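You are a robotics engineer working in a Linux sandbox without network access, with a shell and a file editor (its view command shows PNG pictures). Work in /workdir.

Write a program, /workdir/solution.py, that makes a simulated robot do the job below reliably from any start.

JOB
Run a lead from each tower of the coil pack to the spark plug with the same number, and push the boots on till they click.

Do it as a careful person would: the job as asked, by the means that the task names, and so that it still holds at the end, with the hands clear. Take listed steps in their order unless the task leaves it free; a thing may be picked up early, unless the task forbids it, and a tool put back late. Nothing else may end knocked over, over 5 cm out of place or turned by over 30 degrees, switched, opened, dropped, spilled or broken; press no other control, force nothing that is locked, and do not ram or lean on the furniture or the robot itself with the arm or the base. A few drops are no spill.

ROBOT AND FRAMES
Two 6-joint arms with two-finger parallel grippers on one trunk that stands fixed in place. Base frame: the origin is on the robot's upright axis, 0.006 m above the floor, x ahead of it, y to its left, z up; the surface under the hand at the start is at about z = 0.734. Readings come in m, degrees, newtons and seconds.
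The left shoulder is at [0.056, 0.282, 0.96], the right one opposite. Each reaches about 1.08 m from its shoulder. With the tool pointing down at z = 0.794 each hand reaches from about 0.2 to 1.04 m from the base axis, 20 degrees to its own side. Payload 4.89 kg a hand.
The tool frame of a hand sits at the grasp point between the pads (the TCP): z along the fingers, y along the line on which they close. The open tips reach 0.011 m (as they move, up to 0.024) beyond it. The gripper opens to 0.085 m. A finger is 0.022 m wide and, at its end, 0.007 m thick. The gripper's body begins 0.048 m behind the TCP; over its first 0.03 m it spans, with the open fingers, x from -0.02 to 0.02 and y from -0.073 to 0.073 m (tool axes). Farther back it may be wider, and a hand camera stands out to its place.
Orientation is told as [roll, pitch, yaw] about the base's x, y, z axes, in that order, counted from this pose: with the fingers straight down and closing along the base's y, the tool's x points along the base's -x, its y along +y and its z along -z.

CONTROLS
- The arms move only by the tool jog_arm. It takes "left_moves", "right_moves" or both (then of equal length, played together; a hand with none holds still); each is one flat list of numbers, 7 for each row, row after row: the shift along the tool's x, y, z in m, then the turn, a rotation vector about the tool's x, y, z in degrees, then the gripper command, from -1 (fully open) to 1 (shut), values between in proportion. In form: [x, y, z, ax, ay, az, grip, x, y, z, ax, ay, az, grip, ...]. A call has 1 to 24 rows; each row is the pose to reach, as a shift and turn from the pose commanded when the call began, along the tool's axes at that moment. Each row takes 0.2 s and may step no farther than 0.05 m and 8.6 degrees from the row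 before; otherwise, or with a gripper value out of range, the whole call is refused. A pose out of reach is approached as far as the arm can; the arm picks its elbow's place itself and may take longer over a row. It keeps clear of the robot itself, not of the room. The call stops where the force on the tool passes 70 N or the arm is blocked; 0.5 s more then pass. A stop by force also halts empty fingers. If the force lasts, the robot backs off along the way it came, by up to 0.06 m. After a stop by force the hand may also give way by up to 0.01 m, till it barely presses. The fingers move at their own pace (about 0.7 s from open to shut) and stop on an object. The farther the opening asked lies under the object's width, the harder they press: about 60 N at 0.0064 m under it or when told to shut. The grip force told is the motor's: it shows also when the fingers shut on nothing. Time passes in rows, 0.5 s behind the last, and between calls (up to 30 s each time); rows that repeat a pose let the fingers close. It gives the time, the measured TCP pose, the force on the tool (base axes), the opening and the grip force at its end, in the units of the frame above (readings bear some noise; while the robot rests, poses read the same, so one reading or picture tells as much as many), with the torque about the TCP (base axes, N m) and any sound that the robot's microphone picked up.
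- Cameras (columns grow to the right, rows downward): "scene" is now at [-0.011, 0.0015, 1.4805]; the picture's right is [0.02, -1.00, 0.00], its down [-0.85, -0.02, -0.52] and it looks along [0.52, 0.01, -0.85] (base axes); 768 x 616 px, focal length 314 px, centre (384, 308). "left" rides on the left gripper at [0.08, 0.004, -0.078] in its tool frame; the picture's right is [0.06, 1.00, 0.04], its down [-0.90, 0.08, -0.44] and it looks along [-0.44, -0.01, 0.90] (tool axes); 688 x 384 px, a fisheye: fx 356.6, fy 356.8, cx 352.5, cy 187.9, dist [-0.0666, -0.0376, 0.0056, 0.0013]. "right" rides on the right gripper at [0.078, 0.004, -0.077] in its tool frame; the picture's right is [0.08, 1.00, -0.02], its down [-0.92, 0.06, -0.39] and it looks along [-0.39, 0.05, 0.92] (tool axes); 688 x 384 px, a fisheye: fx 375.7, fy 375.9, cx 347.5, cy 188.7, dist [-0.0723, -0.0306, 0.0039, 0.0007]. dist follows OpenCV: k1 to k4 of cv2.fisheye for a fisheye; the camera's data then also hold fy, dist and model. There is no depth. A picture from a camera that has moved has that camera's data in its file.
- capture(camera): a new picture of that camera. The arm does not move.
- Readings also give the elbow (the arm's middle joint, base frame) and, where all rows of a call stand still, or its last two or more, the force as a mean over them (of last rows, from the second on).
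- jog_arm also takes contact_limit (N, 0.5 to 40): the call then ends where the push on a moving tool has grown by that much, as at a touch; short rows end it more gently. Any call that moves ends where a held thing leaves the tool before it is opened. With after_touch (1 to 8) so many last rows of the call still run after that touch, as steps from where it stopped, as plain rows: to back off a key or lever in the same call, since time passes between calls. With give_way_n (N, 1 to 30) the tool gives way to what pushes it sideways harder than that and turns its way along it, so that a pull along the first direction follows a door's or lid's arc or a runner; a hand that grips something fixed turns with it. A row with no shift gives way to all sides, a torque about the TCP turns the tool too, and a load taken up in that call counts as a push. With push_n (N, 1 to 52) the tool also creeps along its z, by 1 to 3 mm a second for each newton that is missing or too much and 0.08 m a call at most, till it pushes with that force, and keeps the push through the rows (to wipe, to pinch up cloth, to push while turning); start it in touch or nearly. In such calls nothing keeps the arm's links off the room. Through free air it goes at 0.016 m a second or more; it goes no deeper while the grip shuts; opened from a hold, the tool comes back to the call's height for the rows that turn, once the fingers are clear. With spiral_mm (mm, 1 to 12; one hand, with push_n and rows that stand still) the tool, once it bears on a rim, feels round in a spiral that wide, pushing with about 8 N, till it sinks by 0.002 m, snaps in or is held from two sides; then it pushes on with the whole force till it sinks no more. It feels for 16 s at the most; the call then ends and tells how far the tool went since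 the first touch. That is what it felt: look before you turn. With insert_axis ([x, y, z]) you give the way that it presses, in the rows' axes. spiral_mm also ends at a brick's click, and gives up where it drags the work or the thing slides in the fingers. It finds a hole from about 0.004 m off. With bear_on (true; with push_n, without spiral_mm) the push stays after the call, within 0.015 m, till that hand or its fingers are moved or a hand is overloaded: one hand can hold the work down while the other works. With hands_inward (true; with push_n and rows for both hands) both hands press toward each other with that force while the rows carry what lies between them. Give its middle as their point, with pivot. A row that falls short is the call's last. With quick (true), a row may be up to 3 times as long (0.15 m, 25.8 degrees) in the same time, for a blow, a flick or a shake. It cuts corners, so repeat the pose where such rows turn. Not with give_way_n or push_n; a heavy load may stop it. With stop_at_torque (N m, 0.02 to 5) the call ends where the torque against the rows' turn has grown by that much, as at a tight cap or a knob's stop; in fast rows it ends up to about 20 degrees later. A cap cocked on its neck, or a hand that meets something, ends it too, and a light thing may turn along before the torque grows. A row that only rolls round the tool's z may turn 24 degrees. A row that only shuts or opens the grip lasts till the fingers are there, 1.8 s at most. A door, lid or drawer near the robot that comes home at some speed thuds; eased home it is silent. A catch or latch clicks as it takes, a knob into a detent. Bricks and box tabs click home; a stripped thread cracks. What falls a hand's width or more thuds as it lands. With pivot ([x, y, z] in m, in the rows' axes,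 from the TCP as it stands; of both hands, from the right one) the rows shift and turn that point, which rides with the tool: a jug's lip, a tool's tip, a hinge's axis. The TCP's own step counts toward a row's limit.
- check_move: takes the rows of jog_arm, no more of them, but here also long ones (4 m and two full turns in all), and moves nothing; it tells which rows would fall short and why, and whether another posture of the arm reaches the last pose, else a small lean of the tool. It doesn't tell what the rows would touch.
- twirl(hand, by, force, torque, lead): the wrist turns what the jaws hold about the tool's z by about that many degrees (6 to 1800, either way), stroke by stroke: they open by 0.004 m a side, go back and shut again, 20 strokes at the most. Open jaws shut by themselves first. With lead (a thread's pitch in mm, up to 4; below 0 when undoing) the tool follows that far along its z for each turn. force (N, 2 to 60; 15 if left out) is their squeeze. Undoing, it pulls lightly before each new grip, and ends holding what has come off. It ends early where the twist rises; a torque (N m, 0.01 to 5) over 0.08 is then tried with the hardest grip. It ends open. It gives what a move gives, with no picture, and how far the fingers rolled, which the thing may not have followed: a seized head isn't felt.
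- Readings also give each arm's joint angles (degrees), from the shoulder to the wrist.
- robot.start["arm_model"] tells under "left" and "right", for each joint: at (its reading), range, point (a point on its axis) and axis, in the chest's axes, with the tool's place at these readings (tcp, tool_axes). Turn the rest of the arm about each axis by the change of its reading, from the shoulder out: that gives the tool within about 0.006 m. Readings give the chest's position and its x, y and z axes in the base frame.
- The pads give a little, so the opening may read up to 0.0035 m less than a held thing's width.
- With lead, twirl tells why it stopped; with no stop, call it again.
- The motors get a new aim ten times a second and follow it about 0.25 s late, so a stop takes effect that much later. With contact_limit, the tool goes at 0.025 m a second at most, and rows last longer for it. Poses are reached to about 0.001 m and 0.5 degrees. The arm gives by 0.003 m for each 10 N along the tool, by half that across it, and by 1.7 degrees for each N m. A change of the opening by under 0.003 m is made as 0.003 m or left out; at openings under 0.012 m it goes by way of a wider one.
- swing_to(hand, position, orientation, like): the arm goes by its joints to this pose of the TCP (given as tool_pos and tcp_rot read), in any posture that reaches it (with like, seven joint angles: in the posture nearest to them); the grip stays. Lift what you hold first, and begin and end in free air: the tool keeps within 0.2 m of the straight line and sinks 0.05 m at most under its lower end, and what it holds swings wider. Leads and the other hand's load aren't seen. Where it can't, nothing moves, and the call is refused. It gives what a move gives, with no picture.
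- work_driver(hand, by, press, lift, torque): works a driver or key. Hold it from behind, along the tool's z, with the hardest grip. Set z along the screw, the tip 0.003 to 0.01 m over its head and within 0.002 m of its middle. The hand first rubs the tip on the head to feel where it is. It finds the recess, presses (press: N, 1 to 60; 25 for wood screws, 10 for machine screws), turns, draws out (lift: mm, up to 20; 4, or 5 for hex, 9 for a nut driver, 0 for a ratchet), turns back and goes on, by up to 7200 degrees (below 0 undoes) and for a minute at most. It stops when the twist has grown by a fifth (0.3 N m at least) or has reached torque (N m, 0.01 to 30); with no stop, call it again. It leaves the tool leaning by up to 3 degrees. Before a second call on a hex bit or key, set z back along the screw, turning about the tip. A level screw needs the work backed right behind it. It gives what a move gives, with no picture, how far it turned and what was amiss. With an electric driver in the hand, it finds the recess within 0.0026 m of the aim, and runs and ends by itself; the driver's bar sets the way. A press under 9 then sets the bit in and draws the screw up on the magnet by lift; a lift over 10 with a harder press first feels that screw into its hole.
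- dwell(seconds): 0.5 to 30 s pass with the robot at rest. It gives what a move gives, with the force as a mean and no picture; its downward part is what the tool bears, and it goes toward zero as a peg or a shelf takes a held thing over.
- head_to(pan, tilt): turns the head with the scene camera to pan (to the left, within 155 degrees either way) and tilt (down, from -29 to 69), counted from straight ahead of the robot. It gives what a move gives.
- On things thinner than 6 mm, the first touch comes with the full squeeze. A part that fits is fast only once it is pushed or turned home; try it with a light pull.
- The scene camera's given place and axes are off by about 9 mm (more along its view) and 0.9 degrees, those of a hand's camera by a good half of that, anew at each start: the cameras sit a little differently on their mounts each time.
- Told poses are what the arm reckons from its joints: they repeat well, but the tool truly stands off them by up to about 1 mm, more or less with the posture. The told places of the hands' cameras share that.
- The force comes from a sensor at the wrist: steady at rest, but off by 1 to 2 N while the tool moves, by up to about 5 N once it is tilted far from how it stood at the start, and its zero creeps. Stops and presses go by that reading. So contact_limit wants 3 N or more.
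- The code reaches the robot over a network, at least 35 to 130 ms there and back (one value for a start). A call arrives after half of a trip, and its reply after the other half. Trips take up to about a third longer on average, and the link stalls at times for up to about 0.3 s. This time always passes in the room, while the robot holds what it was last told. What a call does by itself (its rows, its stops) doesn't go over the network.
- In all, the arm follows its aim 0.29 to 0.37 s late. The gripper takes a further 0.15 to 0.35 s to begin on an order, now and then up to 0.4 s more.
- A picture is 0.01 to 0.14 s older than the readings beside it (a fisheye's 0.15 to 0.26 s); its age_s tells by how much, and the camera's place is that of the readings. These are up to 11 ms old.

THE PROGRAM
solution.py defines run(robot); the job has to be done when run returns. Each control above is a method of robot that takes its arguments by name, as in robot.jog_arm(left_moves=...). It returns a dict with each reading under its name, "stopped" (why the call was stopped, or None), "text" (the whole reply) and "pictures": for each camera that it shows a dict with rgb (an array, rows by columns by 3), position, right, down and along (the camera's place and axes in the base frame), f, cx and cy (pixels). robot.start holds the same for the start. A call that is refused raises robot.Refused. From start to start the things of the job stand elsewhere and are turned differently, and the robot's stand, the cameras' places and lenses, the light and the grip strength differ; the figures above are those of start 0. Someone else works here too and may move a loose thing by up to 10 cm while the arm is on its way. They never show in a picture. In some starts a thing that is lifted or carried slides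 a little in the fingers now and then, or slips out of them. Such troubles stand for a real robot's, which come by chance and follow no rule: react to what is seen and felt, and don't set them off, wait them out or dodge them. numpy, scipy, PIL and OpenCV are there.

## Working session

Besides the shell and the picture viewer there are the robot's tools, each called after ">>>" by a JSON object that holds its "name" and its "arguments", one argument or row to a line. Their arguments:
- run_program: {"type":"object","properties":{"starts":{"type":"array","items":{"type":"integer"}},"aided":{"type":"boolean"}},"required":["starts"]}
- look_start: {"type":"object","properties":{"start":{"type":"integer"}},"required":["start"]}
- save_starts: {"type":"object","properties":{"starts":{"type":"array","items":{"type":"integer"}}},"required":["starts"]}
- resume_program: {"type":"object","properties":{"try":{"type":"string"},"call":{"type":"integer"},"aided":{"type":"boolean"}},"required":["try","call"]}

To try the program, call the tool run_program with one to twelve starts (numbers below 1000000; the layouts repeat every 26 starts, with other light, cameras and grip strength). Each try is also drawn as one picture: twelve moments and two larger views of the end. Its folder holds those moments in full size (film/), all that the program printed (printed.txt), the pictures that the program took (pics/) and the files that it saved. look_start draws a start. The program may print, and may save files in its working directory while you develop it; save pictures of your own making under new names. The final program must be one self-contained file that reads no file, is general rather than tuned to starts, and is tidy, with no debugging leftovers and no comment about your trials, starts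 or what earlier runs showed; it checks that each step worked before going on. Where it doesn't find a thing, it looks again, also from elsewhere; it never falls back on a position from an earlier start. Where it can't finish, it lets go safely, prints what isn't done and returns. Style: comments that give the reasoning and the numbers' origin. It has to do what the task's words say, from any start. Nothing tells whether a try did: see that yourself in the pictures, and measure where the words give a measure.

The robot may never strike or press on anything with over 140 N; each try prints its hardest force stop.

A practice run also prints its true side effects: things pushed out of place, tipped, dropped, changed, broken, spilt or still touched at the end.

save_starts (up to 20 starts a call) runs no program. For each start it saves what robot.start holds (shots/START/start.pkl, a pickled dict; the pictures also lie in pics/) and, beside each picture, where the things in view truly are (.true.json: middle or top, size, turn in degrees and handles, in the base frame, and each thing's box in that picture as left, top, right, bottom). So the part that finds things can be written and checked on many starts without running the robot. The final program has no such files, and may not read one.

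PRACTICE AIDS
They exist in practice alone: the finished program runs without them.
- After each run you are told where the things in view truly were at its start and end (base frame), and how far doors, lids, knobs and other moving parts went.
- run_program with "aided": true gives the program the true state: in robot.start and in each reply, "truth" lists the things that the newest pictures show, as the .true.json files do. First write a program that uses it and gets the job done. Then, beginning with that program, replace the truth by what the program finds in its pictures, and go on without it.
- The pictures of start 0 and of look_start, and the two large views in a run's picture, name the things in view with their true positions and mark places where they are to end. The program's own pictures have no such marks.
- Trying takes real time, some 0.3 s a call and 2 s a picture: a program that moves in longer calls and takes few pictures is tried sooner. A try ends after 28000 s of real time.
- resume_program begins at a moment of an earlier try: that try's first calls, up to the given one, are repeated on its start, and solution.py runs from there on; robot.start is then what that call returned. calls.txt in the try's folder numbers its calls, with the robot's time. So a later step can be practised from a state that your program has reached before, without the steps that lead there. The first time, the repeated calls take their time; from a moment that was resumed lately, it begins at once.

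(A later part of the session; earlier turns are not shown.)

>>> {"name": "run_program", "arguments": {
  "starts": [0,1,2,3,4,5,6,7,8,9,10,12],
  "aided": true
}}

```text
start 0: the program ran to its end; ended at 40 s after 47 calls; force stops 0; side effects: none; picture: runs/011_start0/film.png
truly, at the start (base frame, m): plug lead middle [0.221, -0.089, 0.737]; lead boot middle [0.242, 0.167, 0.744], turned 88.0 degrees; lead boot middle [0.277, -0.346, 0.743], turned 16.0 degrees; plug lead middle [0.392, -0.038, 0.739]; lead boot middle [0.352, 0.224, 0.743], turned 14.0 degrees; lead boot middle [0.41, -0.303, 0.743], turned 1.0 degrees; plug lead middle [0.328, 0.088, 0.739]; lead boot middle [0.277, 0.343, 0.743], turned -159.0 degrees; lead boot middle [0.299, -0.172, 0.743], turned -18.0 degrees; plug lead middle [0.452, 0.086, 0.739]; lead boot middle [0.429, 0.265, 0.743], turned -13.0 degrees; lead boot middle [0.514, -0.085, 0.743], turned 17.0 degrees; lead chart middle [0.755, -0.308, 0.86], turned -85.0 degrees
truly, at the end (base frame, m): plug lead middle [0.221, -0.089, 0.737]; lead boot middle [0.242, 0.167, 0.744], turned 88.0 degrees; lead boot middle [0.277, -0.346, 0.743], turned 16.0 degrees; plug lead middle [0.392, -0.038, 0.739]; lead boot middle [0.352, 0.224, 0.743], turned 14.0 degrees; lead boot middle [0.41, -0.303, 0.743], turned 1.0 degrees; plug lead middle [0.328, 0.088, 0.739]; lead boot middle [0.299, -0.172, 0.743], turned -18.0 degrees; plug lead middle [0.452, 0.086, 0.739]; lead boot middle [0.514, -0.085, 0.743], turned 17.0 degrees
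0.6651902 [0.524 0.08  0.74 ] 0
8441 0.7335 0.734 67 9

start 1: the program ran to its end; ended at 39 s after 47 calls; force stops 0; side effects: none; picture: runs/011_start1/film.png
truly, at the start (base frame, m): plug lead middle [0.346, 0.031, 0.753]; lead boot middle [0.433, 0.277, 0.757], turned 99.0 degrees; lead boot middle [0.339, -0.227, 0.757], turned -169.0 degrees; plug lead middle [0.396, -0.096, 0.753]; lead boot middle [0.487, 0.151, 0.757], turned 144.0 degrees; lead boot middle [0.347, -0.355, 0.757], turned 174.0 degrees; plug lead middle [0.58, -0.007, 0.753]; lead boot middle [0.572, 0.256, 0.757], turned -171.0 degrees; lead boot middle [0.557, -0.27, 0.757], turned 171.0 degrees; plug lead middle [0.515, -0.172, 0.753]; lead boot middle [0.541, 0.011, 0.757], turned -12.0 degrees; lead boot middle [0.513, -0.356, 0.757], turned -175.0 degrees; lead chart middle [0.77, -0.395, 0.89], turned -112.0 degrees
truly, at the end (base frame, m): plug lead middle [0.346, 0.031, 0.753]; lead boot middle [0.433, 0.277, 0.757], turned 99.0 degrees; lead boot middle [0.339, -0.227, 0.757], turned -169.0 degrees; plug lead middle [0.396, -0.096, 0.753]; lead boot middle [0.487, 0.151, 0.757], turned 144.0 degrees; lead boot middle [0.347, -0.355, 0.757], turned 174.0 degrees; plug lead middle [0.58, -0.007, 0.753]; lead boot middle [0.572, 0.256, 0.757], turned -171.0 degrees; lead boot middle [0.557, -0.27, 0.757], turned 171.0 degrees; plug lead middle [0.515, -0.172, 0.753]; lead boot middle [0.541, 0.011, 0.757], turned -12.0 degrees; lead boot middle [0.513, -0.356, 0.757], turned -175.0 degrees
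0.564912 [0.692 0.076 0.74 ] -12
7720 0.7481 0.748 71 9

start 2: the program ran to its end; ended at 41 s after 47 calls; force stops 0; side effects: none; picture: runs/011_start2/film.png
truly, at the start (base frame, m): plug lead middle [0.423, 0.045, 0.737]; lead boot middle [0.405, 0.306, 0.741], turned -167.0 degrees; lead boot middle [0.383, -0.215, 0.741], turned -16.0 degrees; plug lead middle [0.464, -0.102, 0.739]; lead boot middle [0.391, 0.151, 0.743], turned -80.0 degrees; lead boot middle [0.501, -0.364, 0.741], turned -173.0 degrees; plug lead middle [0.566, -0.18, 0.737]; lead boot middle [0.542, 0.084, 0.741], turned -176.0 degrees; lead boot middle [0.605, -0.442, 0.741], turned -165.0 degrees; plug lead middle [0.593, -0.072, 0.737]; lead boot middle [0.617, 0.111, 0.741], turned -13.0 degrees; lead boot middle [0.605, -0.25, 0.741], turned 8.0 degrees
truly, at the end (base frame, m): plug lead middle [0.423, 0.045, 0.737]; lead boot middle [0.405, 0.306, 0.741], turned -167.0 degrees; lead boot middle [0.383, -0.215, 0.741], turned -16.0 degrees; plug lead middle [0.464, -0.102, 0.739]; lead boot middle [0.391, 0.151, 0.743], turned -80.0 degrees; lead boot middle [0.501, -0.364, 0.741], turned -173.0 degrees; plug lead middle [0.566, -0.18, 0.737]; lead boot middle [0.542, 0.084, 0.741], turned -176.0 degrees; lead boot middle [0.605, -0.442, 0.741], turned -165.0 degrees; plug lead middle [0.593, -0.072, 0.737]; lead boot middle [0.617, 0.111, 0.741], turned -13.0 degrees; lead boot middle [0.605, -0.25, 0.741], turned 8.0 degrees
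0.7595462 [0.66  0.036 0.74 ] 0
8618 0.7323 0.732 75 14

start 3: the program ran to its end; ended at 38 s after 47 calls; force stops 0; side effects: none; picture: runs/011_start3/film.png
truly, at the start (base frame, m): plug lead middle [0.469, -0.095, 0.744]; lead boot middle [0.402, 0.159, 0.748], turned -161.0 degrees; lead boot middle [0.478, -0.358, 0.748], turned -6.0 degrees; plug lead middle [0.493, -0.022, 0.744]; lead boot middle [0.423, 0.235, 0.748], turned -166.0 degrees; lead boot middle [0.562, -0.278, 0.748], turned -172.0 degrees; plug lead middle [0.538, -0.1, 0.746]; lead boot middle [0.492, 0.155, 0.748], turned 178.0 degrees; lead boot middle [0.673, -0.32, 0.748], turned 44.0 degrees; plug lead middle [0.705, -0.147, 0.744]; lead boot middle [0.594, 0.002, 0.748], turned 46.0 degrees; lead boot middle [0.793, -0.307, 0.748], turned -170.0 degrees
truly, at the end (base frame, m): plug lead middle [0.469, -0.095, 0.744]; lead boot middle [0.402, 0.159, 0.748], turned -161.0 degrees; lead boot middle [0.478, -0.358, 0.748], turned -6.0 degrees; plug lead middle [0.493, -0.022, 0.744]; lead boot middle [0.423, 0.235, 0.748], turned -166.0 degrees; lead boot middle [0.562, -0.278, 0.748], turned -172.0 degrees; plug lead middle [0.538, -0.1, 0.746]; lead boot middle [0.492, 0.155, 0.748], turned 178.0 degrees; lead boot middle [0.673, -0.32, 0.748], turned 44.0 degrees; plug lead middle [0.705, -0.147, 0.744]; lead boot middle [0.594, 0.002, 0.748], turned 46.0 degrees; lead boot middle [0.793, -0.307, 0.748], turned -170.0 degrees
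0.7712279 [0.7   0.108 0.74 ] 14
7649 0.739 0.739 73 13

start 4: the program ran to its end; ended at 39 s after 47 calls; force stops 0; side effects: none; picture: runs/011_start4/film.png
truly, at the start (base frame, m): plug lead middle [0.496, 0.118, 0.748]; lead boot middle [0.572, 0.365, 0.75], turned 153.0 degrees; lead boot middle [0.384, -0.117, 0.752], turned -99.0 degrees; plug lead middle [0.451, -0.037, 0.746]; lead boot middle [0.5, 0.224, 0.75], turned 169.0 degrees; lead boot middle [0.402, -0.297, 0.75], turned -7.0 degrees; plug lead middle [0.511, -0.112, 0.746]; lead boot middle [0.608, 0.13, 0.75], turned 147.0 degrees; lead boot middle [0.503, -0.368, 0.75], turned -171.0 degrees; plug lead middle [0.645, -0.224, 0.746]; lead boot middle [0.646, -0.041, 0.75], turned -175.0 degrees; lead boot middle [0.602, -0.403, 0.75], turned -20.0 degrees; lead chart middle [0.821, -0.446, 0.87], turned -98.0 degrees
truly, at the end (base frame, m): plug lead middle [0.496, 0.118, 0.748]; lead boot middle [0.572, 0.365, 0.75], turned 153.0 degrees; lead boot middle [0.384, -0.117, 0.752], turned -99.0 degrees; plug lead middle [0.451, -0.037, 0.746]; lead boot middle [0.5, 0.224, 0.75], turned 169.0 degrees; lead boot middle [0.402, -0.297, 0.75], turned -7.0 degrees; plug lead middle [0.511, -0.112, 0.746]; lead boot middle [0.608, 0.13, 0.75], turned 147.0 degrees; lead boot middle [0.503, -0.368, 0.75], turned -171.0 degrees; plug lead middle [0.645, -0.224, 0.746]; lead boot middle [0.646, -0.041, 0.75], turned -175.0 degrees; lead boot middle [0.602, -0.403, 0.75], turned -20.0 degrees
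0.686729 [0.7   0.044 0.74 ] -8
7182 0.7416 0.741 74 13

start 5: the program ran to its end; ended at 41 s after 47 calls; force stops 0; side effects: none; picture: runs/011_start5/film.png
truly, at the start (base frame, m): plug lead middle [0.32, -0.117, 0.74]; lead boot middle [0.447, 0.099, 0.744], turned -55.0 degrees; lead boot middle [0.291, -0.371, 0.744], turned -165.0 degrees; plug lead middle [0.4, -0.321, 0.739]; lead boot middle [0.411, -0.057, 0.744], turned 160.0 degrees; lead boot middle [0.439, -0.582, 0.744], turned -168.0 degrees; plug lead middle [0.528, -0.106, 0.739]; lead boot middle [0.552, 0.159, 0.744], turned 174.0 degrees; lead boot middle [0.503, -0.371, 0.744], turned 145.0 degrees; plug lead middle [0.486, -0.196, 0.742]; lead boot middle [0.59, -0.042, 0.744], turned -44.0 degrees; lead boot middle [0.414, -0.366, 0.744], turned 165.0 degrees; lead chart middle [0.764, -0.515, 0.863], turned -102.0 degrees
truly, at the end (base frame, m): plug lead middle [0.32, -0.117, 0.74]; lead boot middle [0.447, 0.099, 0.744], turned -55.0 degrees; lead boot middle [0.291, -0.371, 0.744], turned -165.0 degrees; plug lead middle [0.4, -0.321, 0.739]; lead boot middle [0.411, -0.057, 0.744], turned 160.0 degrees; lead boot middle [0.439, -0.582, 0.744], turned -168.0 degrees; plug lead middle [0.528, -0.106, 0.739]; lead boot middle [0.552, 0.159, 0.744], turned 174.0 degrees; lead boot middle [0.503, -0.371, 0.744], turned 145.0 degrees; plug lead middle [0.486, -0.196, 0.742]; lead boot middle [0.59, -0.042, 0.744], turned -44.0 degrees; lead boot middle [0.414, -0.366, 0.744], turned 165.0 degrees
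0.58057433 [ 0.62  -0.104  0.74 ] -12
10 [0.085 0.131] None
7250 0.7346 0.734 72 13

start 6: the program ran to its end; ended at 39 s after 47 calls; force stops 0; side effects: none; picture: runs/011_start6/film.png
truly, at the start (base frame, m): plug lead middle [0.486, 0.152, 0.754]; lead boot middle [0.403, 0.404, 0.751], turned -166.0 degrees; lead boot middle [0.584, -0.094, 0.751], turned 19.0 degrees; plug lead middle [0.514, -0.006, 0.75]; lead boot middle [0.523, 0.259, 0.751], turned -177.0 degrees; lead boot middle [0.505, -0.271, 0.751], turned -1.0 degrees; plug lead middle [0.495, 0.028, 0.75]; lead boot middle [0.398, 0.27, 0.752], turned -162.0 degrees; lead boot middle [0.54, -0.215, 0.751], turned -31.0 degrees; plug lead middle [0.466, -0.382, 0.748]; lead boot middle [0.495, -0.565, 0.752], turned 22.0 degrees; lead boot middle [0.447, -0.197, 0.751], turned 5.0 degrees; lead chart middle [0.806, -0.293, 0.879], turned -99.0 degrees
truly, at the end (base frame, m): plug lead middle [0.486, 0.152, 0.754]; lead boot middle [0.403, 0.404, 0.751], turned -166.0 degrees; lead boot middle [0.584, -0.094, 0.751], turned 19.0 degrees; plug lead middle [0.514, -0.006, 0.75]; lead boot middle [0.505, -0.271, 0.751], turned -1.0 degrees; plug lead middle [0.495, 0.028, 0.75]; lead boot middle [0.398, 0.27, 0.752], turned -162.0 degrees; lead boot middle [0.54, -0.215, 0.751], turned -31.0 degrees; plug lead middle [0.466, -0.382, 0.748]; lead boot middle [0.495, -0.565, 0.752], turned 22.0 degrees; lead boot middle [0.447, -0.197, 0.751], turned 5.0 degrees
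0.84187704 [0.596 0.12  0.74 ] 0
7702 0.7426 0.7395 68 12

start 7: the program ran to its end; ended at 38 s after 47 calls; force stops 0; side effects: none; picture: runs/011_start7/film.png
truly, at the start (base frame, m): plug lead middle [0.512, 0.041, 0.754]; lead boot middle [0.468, 0.305, 0.758], turned 12.0 degrees; lead boot middle [0.549, -0.223, 0.758], turned 6.0 degrees; plug lead middle [0.487, -0.061, 0.754]; lead boot middle [0.401, 0.184, 0.758], turned -148.0 degrees; lead boot middle [0.486, -0.323, 0.758], turned -11.0 degrees; plug lead middle [0.556, -0.009, 0.757]; lead boot middle [0.454, 0.238, 0.759], turned 14.0 degrees; lead boot middle [0.67, -0.25, 0.758], turned -147.0 degrees; plug lead middle [0.635, -0.109, 0.754]; lead boot middle [0.583, 0.066, 0.758], turned -154.0 degrees; lead boot middle [0.625, -0.292, 0.758], turned -11.0 degrees
truly, at the end (base frame, m): plug lead middle [0.512, 0.041, 0.754]; lead boot middle [0.468, 0.305, 0.758], turned 12.0 degrees; lead boot middle [0.549, -0.223, 0.758], turned 6.0 degrees; plug lead middle [0.487, -0.061, 0.754]; lead boot middle [0.401, 0.184, 0.758], turned -148.0 degrees; lead boot middle [0.486, -0.323, 0.758], turned -11.0 degrees; plug lead middle [0.556, -0.009, 0.757]; lead boot middle [0.454, 0.238, 0.759], turned 14.0 degrees; lead boot middle [0.67, -0.25, 0.758], turned -147.0 degrees; plug lead middle [0.635, -0.109, 0.754]; lead boot middle [0.583, 0.066, 0.758], turned -154.0 degrees; lead boot middle [0.625, -0.292, 0.758], turned -11.0 degrees
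0.65056163 [0.692 0.092 0.74 ] 10
7305 0.7492 0.749 76 11

start 8: the program ran to its end; ended at 39 s after 47 calls; force stops 0; side effects: none; picture: runs/011_start8/film.png
truly, at the start (base frame, m): plug lead middle [0.485, -0.039, 0.753]; lead boot middle [0.517, 0.216, 0.752], turned -24.0 degrees; lead boot middle [0.555, -0.287, 0.753], turned -134.0 degrees; plug lead middle [0.478, -0.114, 0.748]; lead boot middle [0.37, 0.124, 0.752], turned -147.0 degrees; lead boot middle [0.514, -0.372, 0.752], turned -3.0 degrees; plug lead middle [0.509, -0.138, 0.748]; lead boot middle [0.427, 0.113, 0.752], turned -156.0 degrees; lead boot middle [0.559, -0.398, 0.752], turned 12.0 degrees; plug lead middle [0.593, -0.038, 0.748]; lead boot middle [0.566, 0.146, 0.752], turned 76.0 degrees; lead boot middle [0.627, -0.221, 0.752], turned 13.0 degrees
truly, at the end (base frame, m): plug lead middle [0.485, -0.039, 0.753]; lead boot middle [0.555, -0.287, 0.753], turned -134.0 degrees; plug lead middle [0.478, -0.114, 0.748]; lead boot middle [0.37, 0.124, 0.752], turned -147.0 degrees; lead boot middle [0.514, -0.372, 0.752], turned -3.0 degrees; plug lead middle [0.509, -0.138, 0.748]; lead boot middle [0.427, 0.113, 0.752], turned -156.0 degrees; lead boot middle [0.559, -0.398, 0.752], turned 12.0 degrees; plug lead middle [0.593, -0.038, 0.748]; lead boot middle [0.566, 0.146, 0.752], turned 76.0 degrees; lead boot middle [0.627, -0.221, 0.752], turned 13.0 degrees
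0.60887146 [0.64  0.112 0.74 ] 8
8057 0.743 0.743 76 12

start 9: the program ran to its end; ended at 39 s after 47 calls; force stops 0; side effects: none; picture: runs/011_start9/film.png
truly, at the start (base frame, m): plug lead middle [0.223, 0.161, 0.738]; lead boot middle [0.23, 0.416, 0.756], turned 130.0 degrees; lead boot middle [0.324, -0.07, 0.754], turned 38.0 degrees; plug lead middle [0.379, -0.062, 0.751]; lead boot middle [0.322, 0.197, 0.754], turned -167.0 degrees; lead boot middle [0.435, -0.321, 0.754], turned -176.0 degrees; plug lead middle [0.397, 0.013, 0.754]; lead boot middle [0.421, 0.276, 0.754], turned 170.0 degrees; lead boot middle [0.414, -0.25, 0.763], turned 21.0 degrees; plug lead middle [0.518, -0.028, 0.75]; lead boot middle [0.53, 0.156, 0.754], turned -12.0 degrees; lead boot middle [0.553, -0.208, 0.754], turned -162.0 degrees; lead chart middle [0.792, -0.169, 0.877], turned -82.0 degrees
truly, at the end (base frame, m): plug lead middle [0.223, 0.161, 0.738]; lead boot middle [0.23, 0.416, 0.756], turned 130.0 degrees; lead boot middle [0.324, -0.07, 0.754], turned 38.0 degrees; plug lead middle [0.379, -0.062, 0.751]; lead boot middle [0.322, 0.197, 0.754], turned -167.0 degrees; lead boot middle [0.435, -0.321, 0.754], turned -176.0 degrees; plug lead middle [0.397, 0.013, 0.754]; lead boot middle [0.414, -0.25, 0.763], turned 21.0 degrees; plug lead middle [0.518, -0.028, 0.75]; lead boot middle [0.53, 0.156, 0.754], turned -12.0 degrees; lead boot middle [0.553, -0.208, 0.754], turned -162.0 degrees
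0.76557684 [0.556 0.188 0.74 ] 0
10 [0.173 0.123] None
8699 0.7449 0.745 69 12

start 10: the program ran to its end; ended at 38 s after 47 calls; force stops 0; side effects: none; picture: runs/011_start10/film.png
truly, at the start (base frame, m): plug lead middle [0.443, 0.107, 0.747]; lead boot middle [0.356, 0.355, 0.752], turned -154.0 degrees; lead boot middle [0.472, -0.156, 0.752], turned 1.0 degrees; plug lead middle [0.61, 0.003, 0.747]; lead boot middle [0.548, 0.258, 0.752], turned -159.0 degrees; lead boot middle [0.6, -0.26, 0.752], turned -11.0 degrees; plug lead middle [0.495, 0.213, 0.747]; lead boot middle [0.441, 0.474, 0.752], turned -165.0 degrees; lead boot middle [0.543, -0.048, 0.752], turned -170.0 degrees; plug lead middle [0.607, 0.059, 0.75]; lead boot middle [0.597, 0.245, 0.752], turned -5.0 degrees; lead boot middle [0.638, -0.125, 0.752], turned -166.0 degrees
truly, at the end (base frame, m): plug lead middle [0.443, 0.107, 0.747]; lead boot middle [0.356, 0.355, 0.752], turned -154.0 degrees; lead boot middle [0.472, -0.156, 0.752], turned 1.0 degrees; plug lead middle [0.61, 0.003, 0.747]; lead boot middle [0.548, 0.258, 0.752], turned -159.0 degrees; lead boot middle [0.6, -0.26, 0.752], turned -11.0 degrees; plug lead middle [0.495, 0.213, 0.747]; lead boot middle [0.441, 0.474, 0.752], turned -165.0 degrees; lead boot middle [0.543, -0.048, 0.752], turned -170.0 degrees; plug lead middle [0.607, 0.059, 0.75]; lead boot middle [0.597, 0.245, 0.752], turned -5.0 degrees; lead boot middle [0.638, -0.125, 0.752], turned -166.0 degrees
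0.6118986 [0.648 0.24  0.74 ] 10
6989 0.7423 0.742 70 10

start 12: the program ran to its end; ended at 39 s after 47 calls; force stops 0; side effects: none; picture: runs/011_start12/film.png
truly, at the start (base frame, m): plug lead middle [0.39, 0.01, 0.743]; lead boot middle [0.459, 0.265, 0.747], turned -12.0 degrees; lead boot middle [0.369, -0.25, 0.747], turned -174.0 degrees; plug lead middle [0.496, -0.173, 0.744]; lead boot middle [0.616, 0.06, 0.747], turned -38.0 degrees; lead boot middle [0.449, -0.428, 0.747], turned -176.0 degrees; plug lead middle [0.511, 0.054, 0.746]; lead boot middle [0.515, 0.318, 0.747], turned 0.0 degrees; lead boot middle [0.556, -0.193, 0.785], turned 119.0 degrees; plug lead middle [0.562, -0.014, 0.748]; lead boot middle [0.578, 0.164, 0.747], turned -13.0 degrees; lead boot middle [0.61, -0.191, 0.747], turned -158.0 degrees; lead chart middle [0.828, -0.369, 0.879], turned -95.0 degrees
truly, at the end (base frame, m): plug lead middle [0.39, 0.01, 0.743]; lead boot middle [0.459, 0.265, 0.747], turned -12.0 degrees; lead boot middle [0.369, -0.25, 0.747], turned -174.0 degrees; plug lead middle [0.496, -0.173, 0.744]; lead boot middle [0.616, 0.06, 0.747], turned -38.0 degrees; lead boot middle [0.449, -0.428, 0.747], turned -176.0 degrees; plug lead middle [0.511, 0.054, 0.746]; lead boot middle [0.556, -0.193, 0.785], turned 119.0 degrees; plug lead middle [0.562, -0.014, 0.748]; lead boot middle [0.578, 0.164, 0.747], turned -13.0 degrees; lead boot middle [0.61, -0.191, 0.747], turned -158.0 degrees
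0.7239797 [0.652 0.064 0.74 ] -8
6118 0.7385 0.7364999999999999 75 12
```

```bash
cd /workdir && ls -la . parts dev runs | head -150 && wc -l parts/*
```

```text
.:
total 60
drwxr-xr-x  9 agent agent  4096 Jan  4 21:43 .
drwxr-xr-x 22 root  root   4096 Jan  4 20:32 ..
drwxr-xr-x  2 agent agent  4096 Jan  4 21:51 dev
drwxr-xr-x  2 agent agent  4096 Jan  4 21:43 parts
drwxr-xr-x  2 agent agent  4096 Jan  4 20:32 pics
drwxr-xr-x 22 agent agent  4096 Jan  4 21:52 runs
drwxr-xr-x 67 agent agent  4096 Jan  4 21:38 shots
-rw-r--r--  1 agent agent 22511 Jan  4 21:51 solution.py
drwxr-xr-x  3 agent agent  4096 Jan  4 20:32 start0
drwxr-xr-x  2 agent agent  4096 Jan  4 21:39 view

dev:
total 64
drwxr-xr-x 2 agent agent 4096 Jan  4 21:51 .
drwxr-xr-x 9 agent agent 4096 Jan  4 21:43 ..
-rw-r--r-- 1 agent agent 2680 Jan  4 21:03 base.py
-rw-r--r-- 1 agent agent 3613 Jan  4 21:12 cal0.py
-rw-r--r-- 1 agent agent 1255 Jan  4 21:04 e1.py
-rw-r--r-- 1 agent agent  983 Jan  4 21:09 e2.py
-rw-r--r-- 1 agent agent 3069 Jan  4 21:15 e3.py
-rw-r--r-- 1 agent agent 1548 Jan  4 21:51 e4.py
-rw-r--r-- 1 agent agent 4043 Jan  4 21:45 e5.py
-rw-r--r-- 1 agent agent 2606 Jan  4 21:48 e6.py
-rw-r--r-- 1 agent agent 1206 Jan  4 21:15 geo.py
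-rw-r--r-- 1 agent agent  992 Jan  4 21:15 geo2.py
-rw-r--r-- 1 agent agent  851 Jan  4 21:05 mont.py
-rw-r--r-- 1 agent agent  535 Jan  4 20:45 montage.py
-rw-r--r-- 1 agent agent 2116 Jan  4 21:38 rough.py
-rw-r--r-- 1 agent agent 2023 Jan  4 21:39 rough2.py

parts:
total 32
drwxr-xr-x 2 agent agent 4096 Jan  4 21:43 .
drwxr-xr-x 9 agent agent 4096 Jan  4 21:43 ..
-rw-r--r-- 1 agent agent 7099 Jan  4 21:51 10_head.py
-rw-r--r-- 1 agent agent 6717 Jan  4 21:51 20_rig.py
-rw-r--r-- 1 agent agent 7147 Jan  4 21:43 30_engine.py

runs:
total 88
drwxr-xr-x 22 agent agent 4096 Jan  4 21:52 .
drwxr-xr-x  9 agent agent 4096 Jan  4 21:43 ..
drwxr-xr-x  4 agent agent 4096 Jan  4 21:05 003_start0
drwxr-xr-x  4 agent agent 4096 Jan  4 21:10 004_start0
drwxr-xr-x  4 agent agent 4096 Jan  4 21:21 005_start0
drwxr-xr-x  4 agent agent 4096 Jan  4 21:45 008_start0
drwxr-xr-x  4 agent agent 4096 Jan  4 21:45 008_start12
drwxr-xr-x  4 agent agent 4096 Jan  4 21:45 008_start25
drwxr-xr-x  4 agent agent 4096 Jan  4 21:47 009_start0
drwxr-xr-x  4 agent agent 4096 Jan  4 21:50 010_start0
drwxr-xr-x  4 agent agent 4096 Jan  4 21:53 011_start0
drwxr-xr-x  4 agent agent 4096 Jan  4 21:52 011_start1
drwxr-xr-x  4 agent agent 4096 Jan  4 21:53 011_start10
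drwxr-xr-x  4 agent agent 4096 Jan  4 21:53 011_start12
drwxr-xr-x  4 agent agent 4096 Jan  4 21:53 011_start2
drwxr-xr-x  4 agent agent 4096 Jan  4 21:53 011_start3
drwxr-xr-x  4 agent agent 4096 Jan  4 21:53 011_start4
drwxr-xr-x  4 agent agent 4096 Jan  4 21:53 011_start5
drwxr-xr-x  4 agent agent 4096 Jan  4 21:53 011_start6
drwxr-xr-x  4 agent agent 4096 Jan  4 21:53 011_start7
drwxr-xr-x  4 agent agent 4096 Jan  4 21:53 011_start8
drwxr-xr-x  4 agent agent 4096 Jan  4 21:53 011_start9
  174 parts/10_head.py
  140 parts/20_rig.py
  142 parts/30_engine.py
  456 total
```

```bash
cd /workdir && cat parts/10_head.py parts/20_rig.py
```

```text
"""Fit the four plug leads between the coil pack and the spark plugs.

Outline
  1. The head camera finds the engine roughly. That fixes the "bench frame", in which all else is
     reckoned: origin on the bench under the middle of the cylinder head's front face, x into that
     face (the way a boot is pushed), y to the left, z up. Lengths are in m, angles in degrees.
  2. Both hand cameras are calibrated on the bench's stains. They then measure and read the number
     labels, which give the places of the plugs and towers (both called "posts" below).
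  3. Round by round the hand cameras survey the leads. A boot that the fingers can't get at is
     first moved to a free place. Then each hand takes one boot of a lead, a light pull proves that
     they belong together, and both boots are pushed on till they click and tried with a light pull.
"""
import copy
import itertools

import cv2
import numpy as np
from scipy import ndimage, sparse
from scipy.optimize import least_squares, linear_sum_assignment
from scipy.sparse.csgraph import dijkstra
from scipy.spatial import cKDTree
from scipy.spatial.transform import Rotation

HANDS = ("left", "right")           # the left hand serves the plugs, the right hand the towers
SIDE = {"left": 1, "right": -1}
POST_NAME = {"left": "plug", "right": "tower"}
X, Y, Z = np.eye(3)

# Sizes of the parts, measured in calibrated close-up pictures. Places are always found anew.
ROW_MIDDLE = {"left": 0.0, "right": -0.32}      # y of the middle of each row of posts
ROW_PITCH = {"left": 0.08, "right": 0.04}
LABEL_SIZE = {"left": (0.024, 0.024), "right": (0.022, 0.020)}
LABEL_OVER_POST = {"left": 0.031, "right": 0.0275}
POST_HEIGHT = 0.060
POST_TIP = 0.049                    # a post's tip stands this far out of the labelled face
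POST_SEAT = 0.0195                  # and the mouth of a seated boot this far
CABLE_RADIUS = 0.0035
BOOT_RADIUS = 0.009
BOOT_HALF = 0.027                   # half a boot's length

# The gripper, from the robot's description.
FULL_OPEN = 0.085
FINGER_HALF_WIDTH = 0.011
FINGER_THICKNESS = 0.007
TOOL_DOWN = np.diag([-1.0, 1.0, -1.0])


class GiveUp(Exception):
    """The job can't be carried on."""


# ---------------------------------------------------------------------------------------------
# Geometry and cameras
# ---------------------------------------------------------------------------------------------

def norm(v):
    return np.linalg.norm(v, axis=-1)


def unit(v):
    return np.asarray(v, float) / (norm(v)[..., None] + 1e-12)


def turn(roll=0.0, pitch=0.0, yaw=0.0):
    return Rotation.from_euler("xyz", [roll, pitch, yaw], degrees=True).as_matrix()


def tool_axes(roll=0.0, pitch=0.0, yaw=0.0):
    """The tool's axes as columns. At yaw 0 its -x points ahead and its camera is behind it."""
    return turn(roll, pitch, yaw) @ TOOL_DOWN


def heading(v):
    return np.degrees(np.arctan2(v[1], v[0]))


def wrap(angle):
    return (angle + 180.0) % 360.0 - 180.0


def level_grid(xs, ys, z):
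    gx, gy = np.meshgrid(xs, ys, indexing="ij")
    return np.stack([gx, gy, np.full_like(gx, z)], -1)


def peak(score):
    """Height and place (row, column, between pixels) of a map's maximum; 0 if that is on its rim."""
    r, c = np.unravel_index(score.argmax(), score.shape)
    if not (0 < r < score.shape[0] - 1 and 0 < c < score.shape[1] - 1):
        return 0.0, np.array([r, c], float)
    shift = [0.5 * (a - b) / min(a - 2 * m + b, -1e-9)
             for a, m, b in (score[r - 1:r + 2, c], score[r, c - 1:c + 2])]
    return score[r, c], np.array([r, c]) + shift


class Camera:
    """A picture with its lens and its pose (axes: right, down, along, as columns)."""

    def __init__(self, name, data):
        self.name = name
        self.rgb = np.asarray(data["rgb"])
        self.pos = np.array(data["position"], float)
        u, _, vt = np.linalg.svd(np.array([data["right"], data["down"], data["along"]], float).T)
        self.axes = u @ vt
        self.focal = np.array([data["f"], data.get("fy", data["f"])])
        self.centre = np.array([data["cx"], data["cy"]])
        self.dist = np.array(data["dist"], float) if data.get("model") == "fisheye" else None

    def remounted(self, error):
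        """The same picture from a camera shifted and turned (radians) along its own axes."""
        other = copy.copy(self)
        other.pos = self.pos + self.axes @ error[:3]
        other.axes = self.axes @ Rotation.from_rotvec(error[3:]).as_matrix()
        return other

    def in_frame(self, origin, axes):
        other = copy.copy(self)
        other.pos = (self.pos - origin) @ axes
        other.axes = axes.T @ self.axes
        return other

    def _stretch(self, angle):
        k, a2 = self.dist, angle * angle
        return 1 + a2 * (k[0] + a2 * (k[1] + a2 * (k[2] + a2 * k[3])))

    def project(self, points):
        q = (np.asarray(points, float) - self.pos) @ self.axes
        if self.dist is None:
            return q[..., :2] / np.maximum(q[..., 2:], 1e-3) * self.focal + self.centre
        radius = norm(q[..., :2]) + 1e-12
        angle = np.arctan2(radius, q[..., 2])
        # Past the picture's rim (1.15 rad) the lens polynomial would fold back, so it is held.
        scale = angle * self._stretch(np.minimum(angle, 1.15)) / radius
        return q[..., :2] * scale[..., None] * self.focal + self.centre

    def sample(self, image, points):
        """The values of an image of this camera's size where the given points appear."""
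        return read_pixels(image, self.project(points))


def read_pixels(image, pixels):
    """Interpolated values at an array of pixels (column, row); zero outside the image."""
    flat = pixels.reshape(-1, pixels.shape[-2], 2).astype(np.float32)
    values = cv2.remap(image, flat, None, cv2.INTER_LINEAR)
    return values.reshape(pixels.shape[:-1] + image.shape[2:])


def finger_reach(opening):
    """How far the tips stand beyond the TCP: they swing on 57 mm links from 0.011 to 0.024."""
    return np.sqrt(0.057 ** 2 - (opening / 2 - 0.006) ** 2) - 0.033


def gripper_boxes(opening):
    """The gripper as boxes (low corner, high corner) in tool axes: pads, links and body."""
    tip, gap = finger_reach(opening), opening / 2
    knuckle = 0.063 + 0.12 * opening
    middle = (gap + 0.033 + knuckle) / 2
    half = [(FINGER_HALF_WIDTH, gap, gap + FINGER_THICKNESS, tip - 0.038, tip),
            (0.008, gap, gap + 0.014, tip - 0.038, tip - 0.012),
            (0.020, min(gap, 0.03), gap + 0.033, tip - 0.055, tip - 0.038),
            (0.020, 0.005, middle, tip - 0.070, tip - 0.055),
            (0.020, 0.0, knuckle, -0.090, tip - 0.070)]
    boxes = [((-0.053, -0.040, -0.200), (0.040, 0.040, -0.078))]
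    for x, y0, y1, z0, z1 in half:
        boxes += [((-x, y0, z0), (x, y1, z1)), ((-x, -y1, z0), (x, -y0, z1))]
    return np.array(boxes)


def box_points(low, high, step):
    """Points spread through a box, its corners included."""
    ticks = [np.linspace(a, b, int(np.ceil((b - a) / step)) + 1) for a, b in zip(low, high)]
    return np.stack(np.meshgrid(*ticks), -1).reshape(-1, 3)


# ---------------------------------------------------------------------------------------------
# The robot, seen from the bench frame
# ---------------------------------------------------------------------------------------------

class Rig:
    MAX_ROWS = 24

    def __init__(self, robot):
        self.robot = robot
        self.reply = robot.start
        self.origin, self.axes = np.zeros(3), np.eye(3)     # the bench frame in the base frame
        self.opening = {hand: FULL_OPEN for hand in HANDS}  # as commanded
        self.mount_error = {name: np.zeros(6) for name in HANDS + ("scene",)}
        self.told_mount = {
            hand: Camera(hand, robot.start["pictures"][hand]).in_frame(*self.pose(hand))
            for hand in HANDS}

    def shift_frame(self, origin, yaw):
        """Move the working frame to a place and heading given in the present one."""
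        self.origin = self.origin + self.axes @ origin
        self.axes = self.axes @ turn(yaw=yaw)

    def pose(self, hand):
        position = (np.array(self.reply[hand + "_tool_pos"]) - self.origin) @ self.axes
        return position, self.axes.T @ tool_axes(*self.reply[hand + "_tcp_rot"])

    def force(self, hand):
        return np.array(self.reply[hand + "_ft_force"]) @ self.axes

    def width(self, hand):
        return self.reply[hand + "_grip_width"]

    def mount(self, hand):
        """The hand's camera in tool axes."""
        return self.told_mount[hand].remounted(self.mount_error[hand])

    def raw_picture(self, name):
        return Camera(name, self.robot.capture(camera=name)["pictures"][name])

    def corrected(self, raw):
        return raw.remounted(self.mount_error[raw.name]).in_frame(self.origin, self.axes)

    def picture(self, name):
        return self.corrected(self.raw_picture(name))

    def rest(self, seconds=0.5):
        self.reply = self.robot.dwell(seconds=seconds)

    def _as_moves(self, rows):
        return {hand + "_moves": [float(value) for row in hand_rows
                                  for value in (*row, 1 - 2 * self.opening[hand] / FULL_OPEN)]
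                for hand, hand_rows in rows.items()}

    def jog(self, rows, **options):
        """Play rows of (shift, turn) for each hand named; True if nothing stopped them."""
        self.reply = self.robot.jog_arm(**self._as_moves(rows), **options)
        return not self.reply["stopped"]

    def _way_to(self, hand, goal):
        position, axes = self.pose(hand)
        twist = Rotation.from_matrix(axes.T @ goal[1]).as_rotvec(degrees=True)
        return np.r_[(goal[0] - position) @ axes, twist]

    def move(self, goals, step=0.04, settle=0, **options):
        """Move the hands together in straight lines to {hand: (position, axes)}.

        `step` is the longest row; turns are slowed in proportion, down to 3 degrees a row.
        `settle` rows at rest follow. True if nothing stopped the move.
        """
        step_turn = np.clip(step * 300, 3.0, 8.0)
        left_over = None
        while True:
            ways = {hand: self._way_to(hand, goal) for hand, goal in goals.items()}
            count = max(1, *(int(np.ceil(max(norm(way[:3]) / step, norm(way[3:]) / step_turn)))
                             for way in ways.values()))
            if left_over is not None and count >= left_over:
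                return False        # no nearer than before the last call: out of reach
            shares = np.minimum(np.arange(1, count + settle + 1) / count, 1)[:self.MAX_ROWS]
            if not self.jog({hand: np.outer(shares, way) for hand, way in ways.items()}, **options):
                return False
            if count <= self.MAX_ROWS:
                return True
            left_over = count

    def set_opening(self, openings):
        self.opening.update(openings)
        self.jog({hand: np.zeros((2, 6)) for hand in openings})

    def shoulder(self, hand):
        """Where the arm's first two joint axes meet."""
        start = self.robot.start
        in_base = np.add(start["chest position"], start["arm_model"][hand]["point"][0])
        return (in_base - self.origin) @ self.axes

    def reach_margin(self, hand, position, axes):
        """How far tool places (one or many, same axes) lie inside the arm's working range.

        Link lengths are those of the arm model; the inner limits were probed with check_move.
        """
        wrist = position - 0.242 * axes[:, 2] - self.shoulder(hand)
        radius = np.maximum(norm(wrist[..., :2]), 0.135)
        azimuth = np.arctan2(wrist[..., 1], wrist[..., 0]) + SIDE[hand] * np.arcsin(0.134 / radius)
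        lean = np.arctan2(np.cos(azimuth) * axes[0, 2] + np.sin(azimuth) * axes[1, 2], -axes[2, 2])
        out = np.sqrt(radius ** 2 - 0.134 ** 2) - 0.1 * np.cos(lean)
        span = np.hypot(out, wrist[..., 2] - 0.1 * np.sin(lean))
        ahead = (self.origin + position @ self.axes.T)[..., 0]
        off_base_plate = np.maximum(ahead - 0.245, position[..., 2] - 0.11)
        return np.min([0.812 - span, span - 0.16, out - 0.09, off_base_plate], axis=0)

    def viewing_pose(self, hand, eye, tilt, yaw):
        """The tool pose that puts the camera at `eye`, looking `tilt` up from straight down.

        If that is out of reach, the nearest pose toward or away from the shoulder is given.
        """
        mount = self.mount(hand)
        own_tilt = np.degrees(np.arctan2(-mount.axes[0, 2], mount.axes[2, 2]))
        axes = tool_axes(pitch=own_tilt - tilt, yaw=yaw)
        position = np.asarray(eye) - axes @ mount.pos
        outward = unit((position - self.shoulder(hand)) * (1, 1, 0))
        choices = position + np.outer(sorted(np.arange(-30, 31) / 100, key=abs), outward)
        return choices[np.argmax(self.reach_margin(hand, choices, axes) > 0.01)], axes

    def look(self, views):
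        """Raw pictures from {hand: (eye, tilt, yaw)}."""
        # Pictures are up to 0.26 s old, so two rows at rest come before them.
        self.move({hand: self.viewing_pose(hand, *view) for hand, view in views.items()}, settle=2)
        return [self.raw_picture(hand) for hand in views]

    def clear_view(self, hand, opening):
        """1 where the hand's camera sees past its own fingers and inside its picture circle."""
        mount = self.mount(hand)
        rows, columns = np.indices(mount.rgb.shape[:2])
        radius = norm((np.stack([columns, rows], -1) - mount.centre) / mount.focal)
        mask = (radius < 0.88).astype(np.uint8)
        for low, high in gripper_boxes(opening)[1:]:
            pixels = mount.project(box_points(low - 0.002, high + 0.002, 0.01))
            cv2.fillConvexPoly(mask, cv2.convexHull(pixels.astype(np.int32)), 0)
        return mask.astype(np.float32)
```

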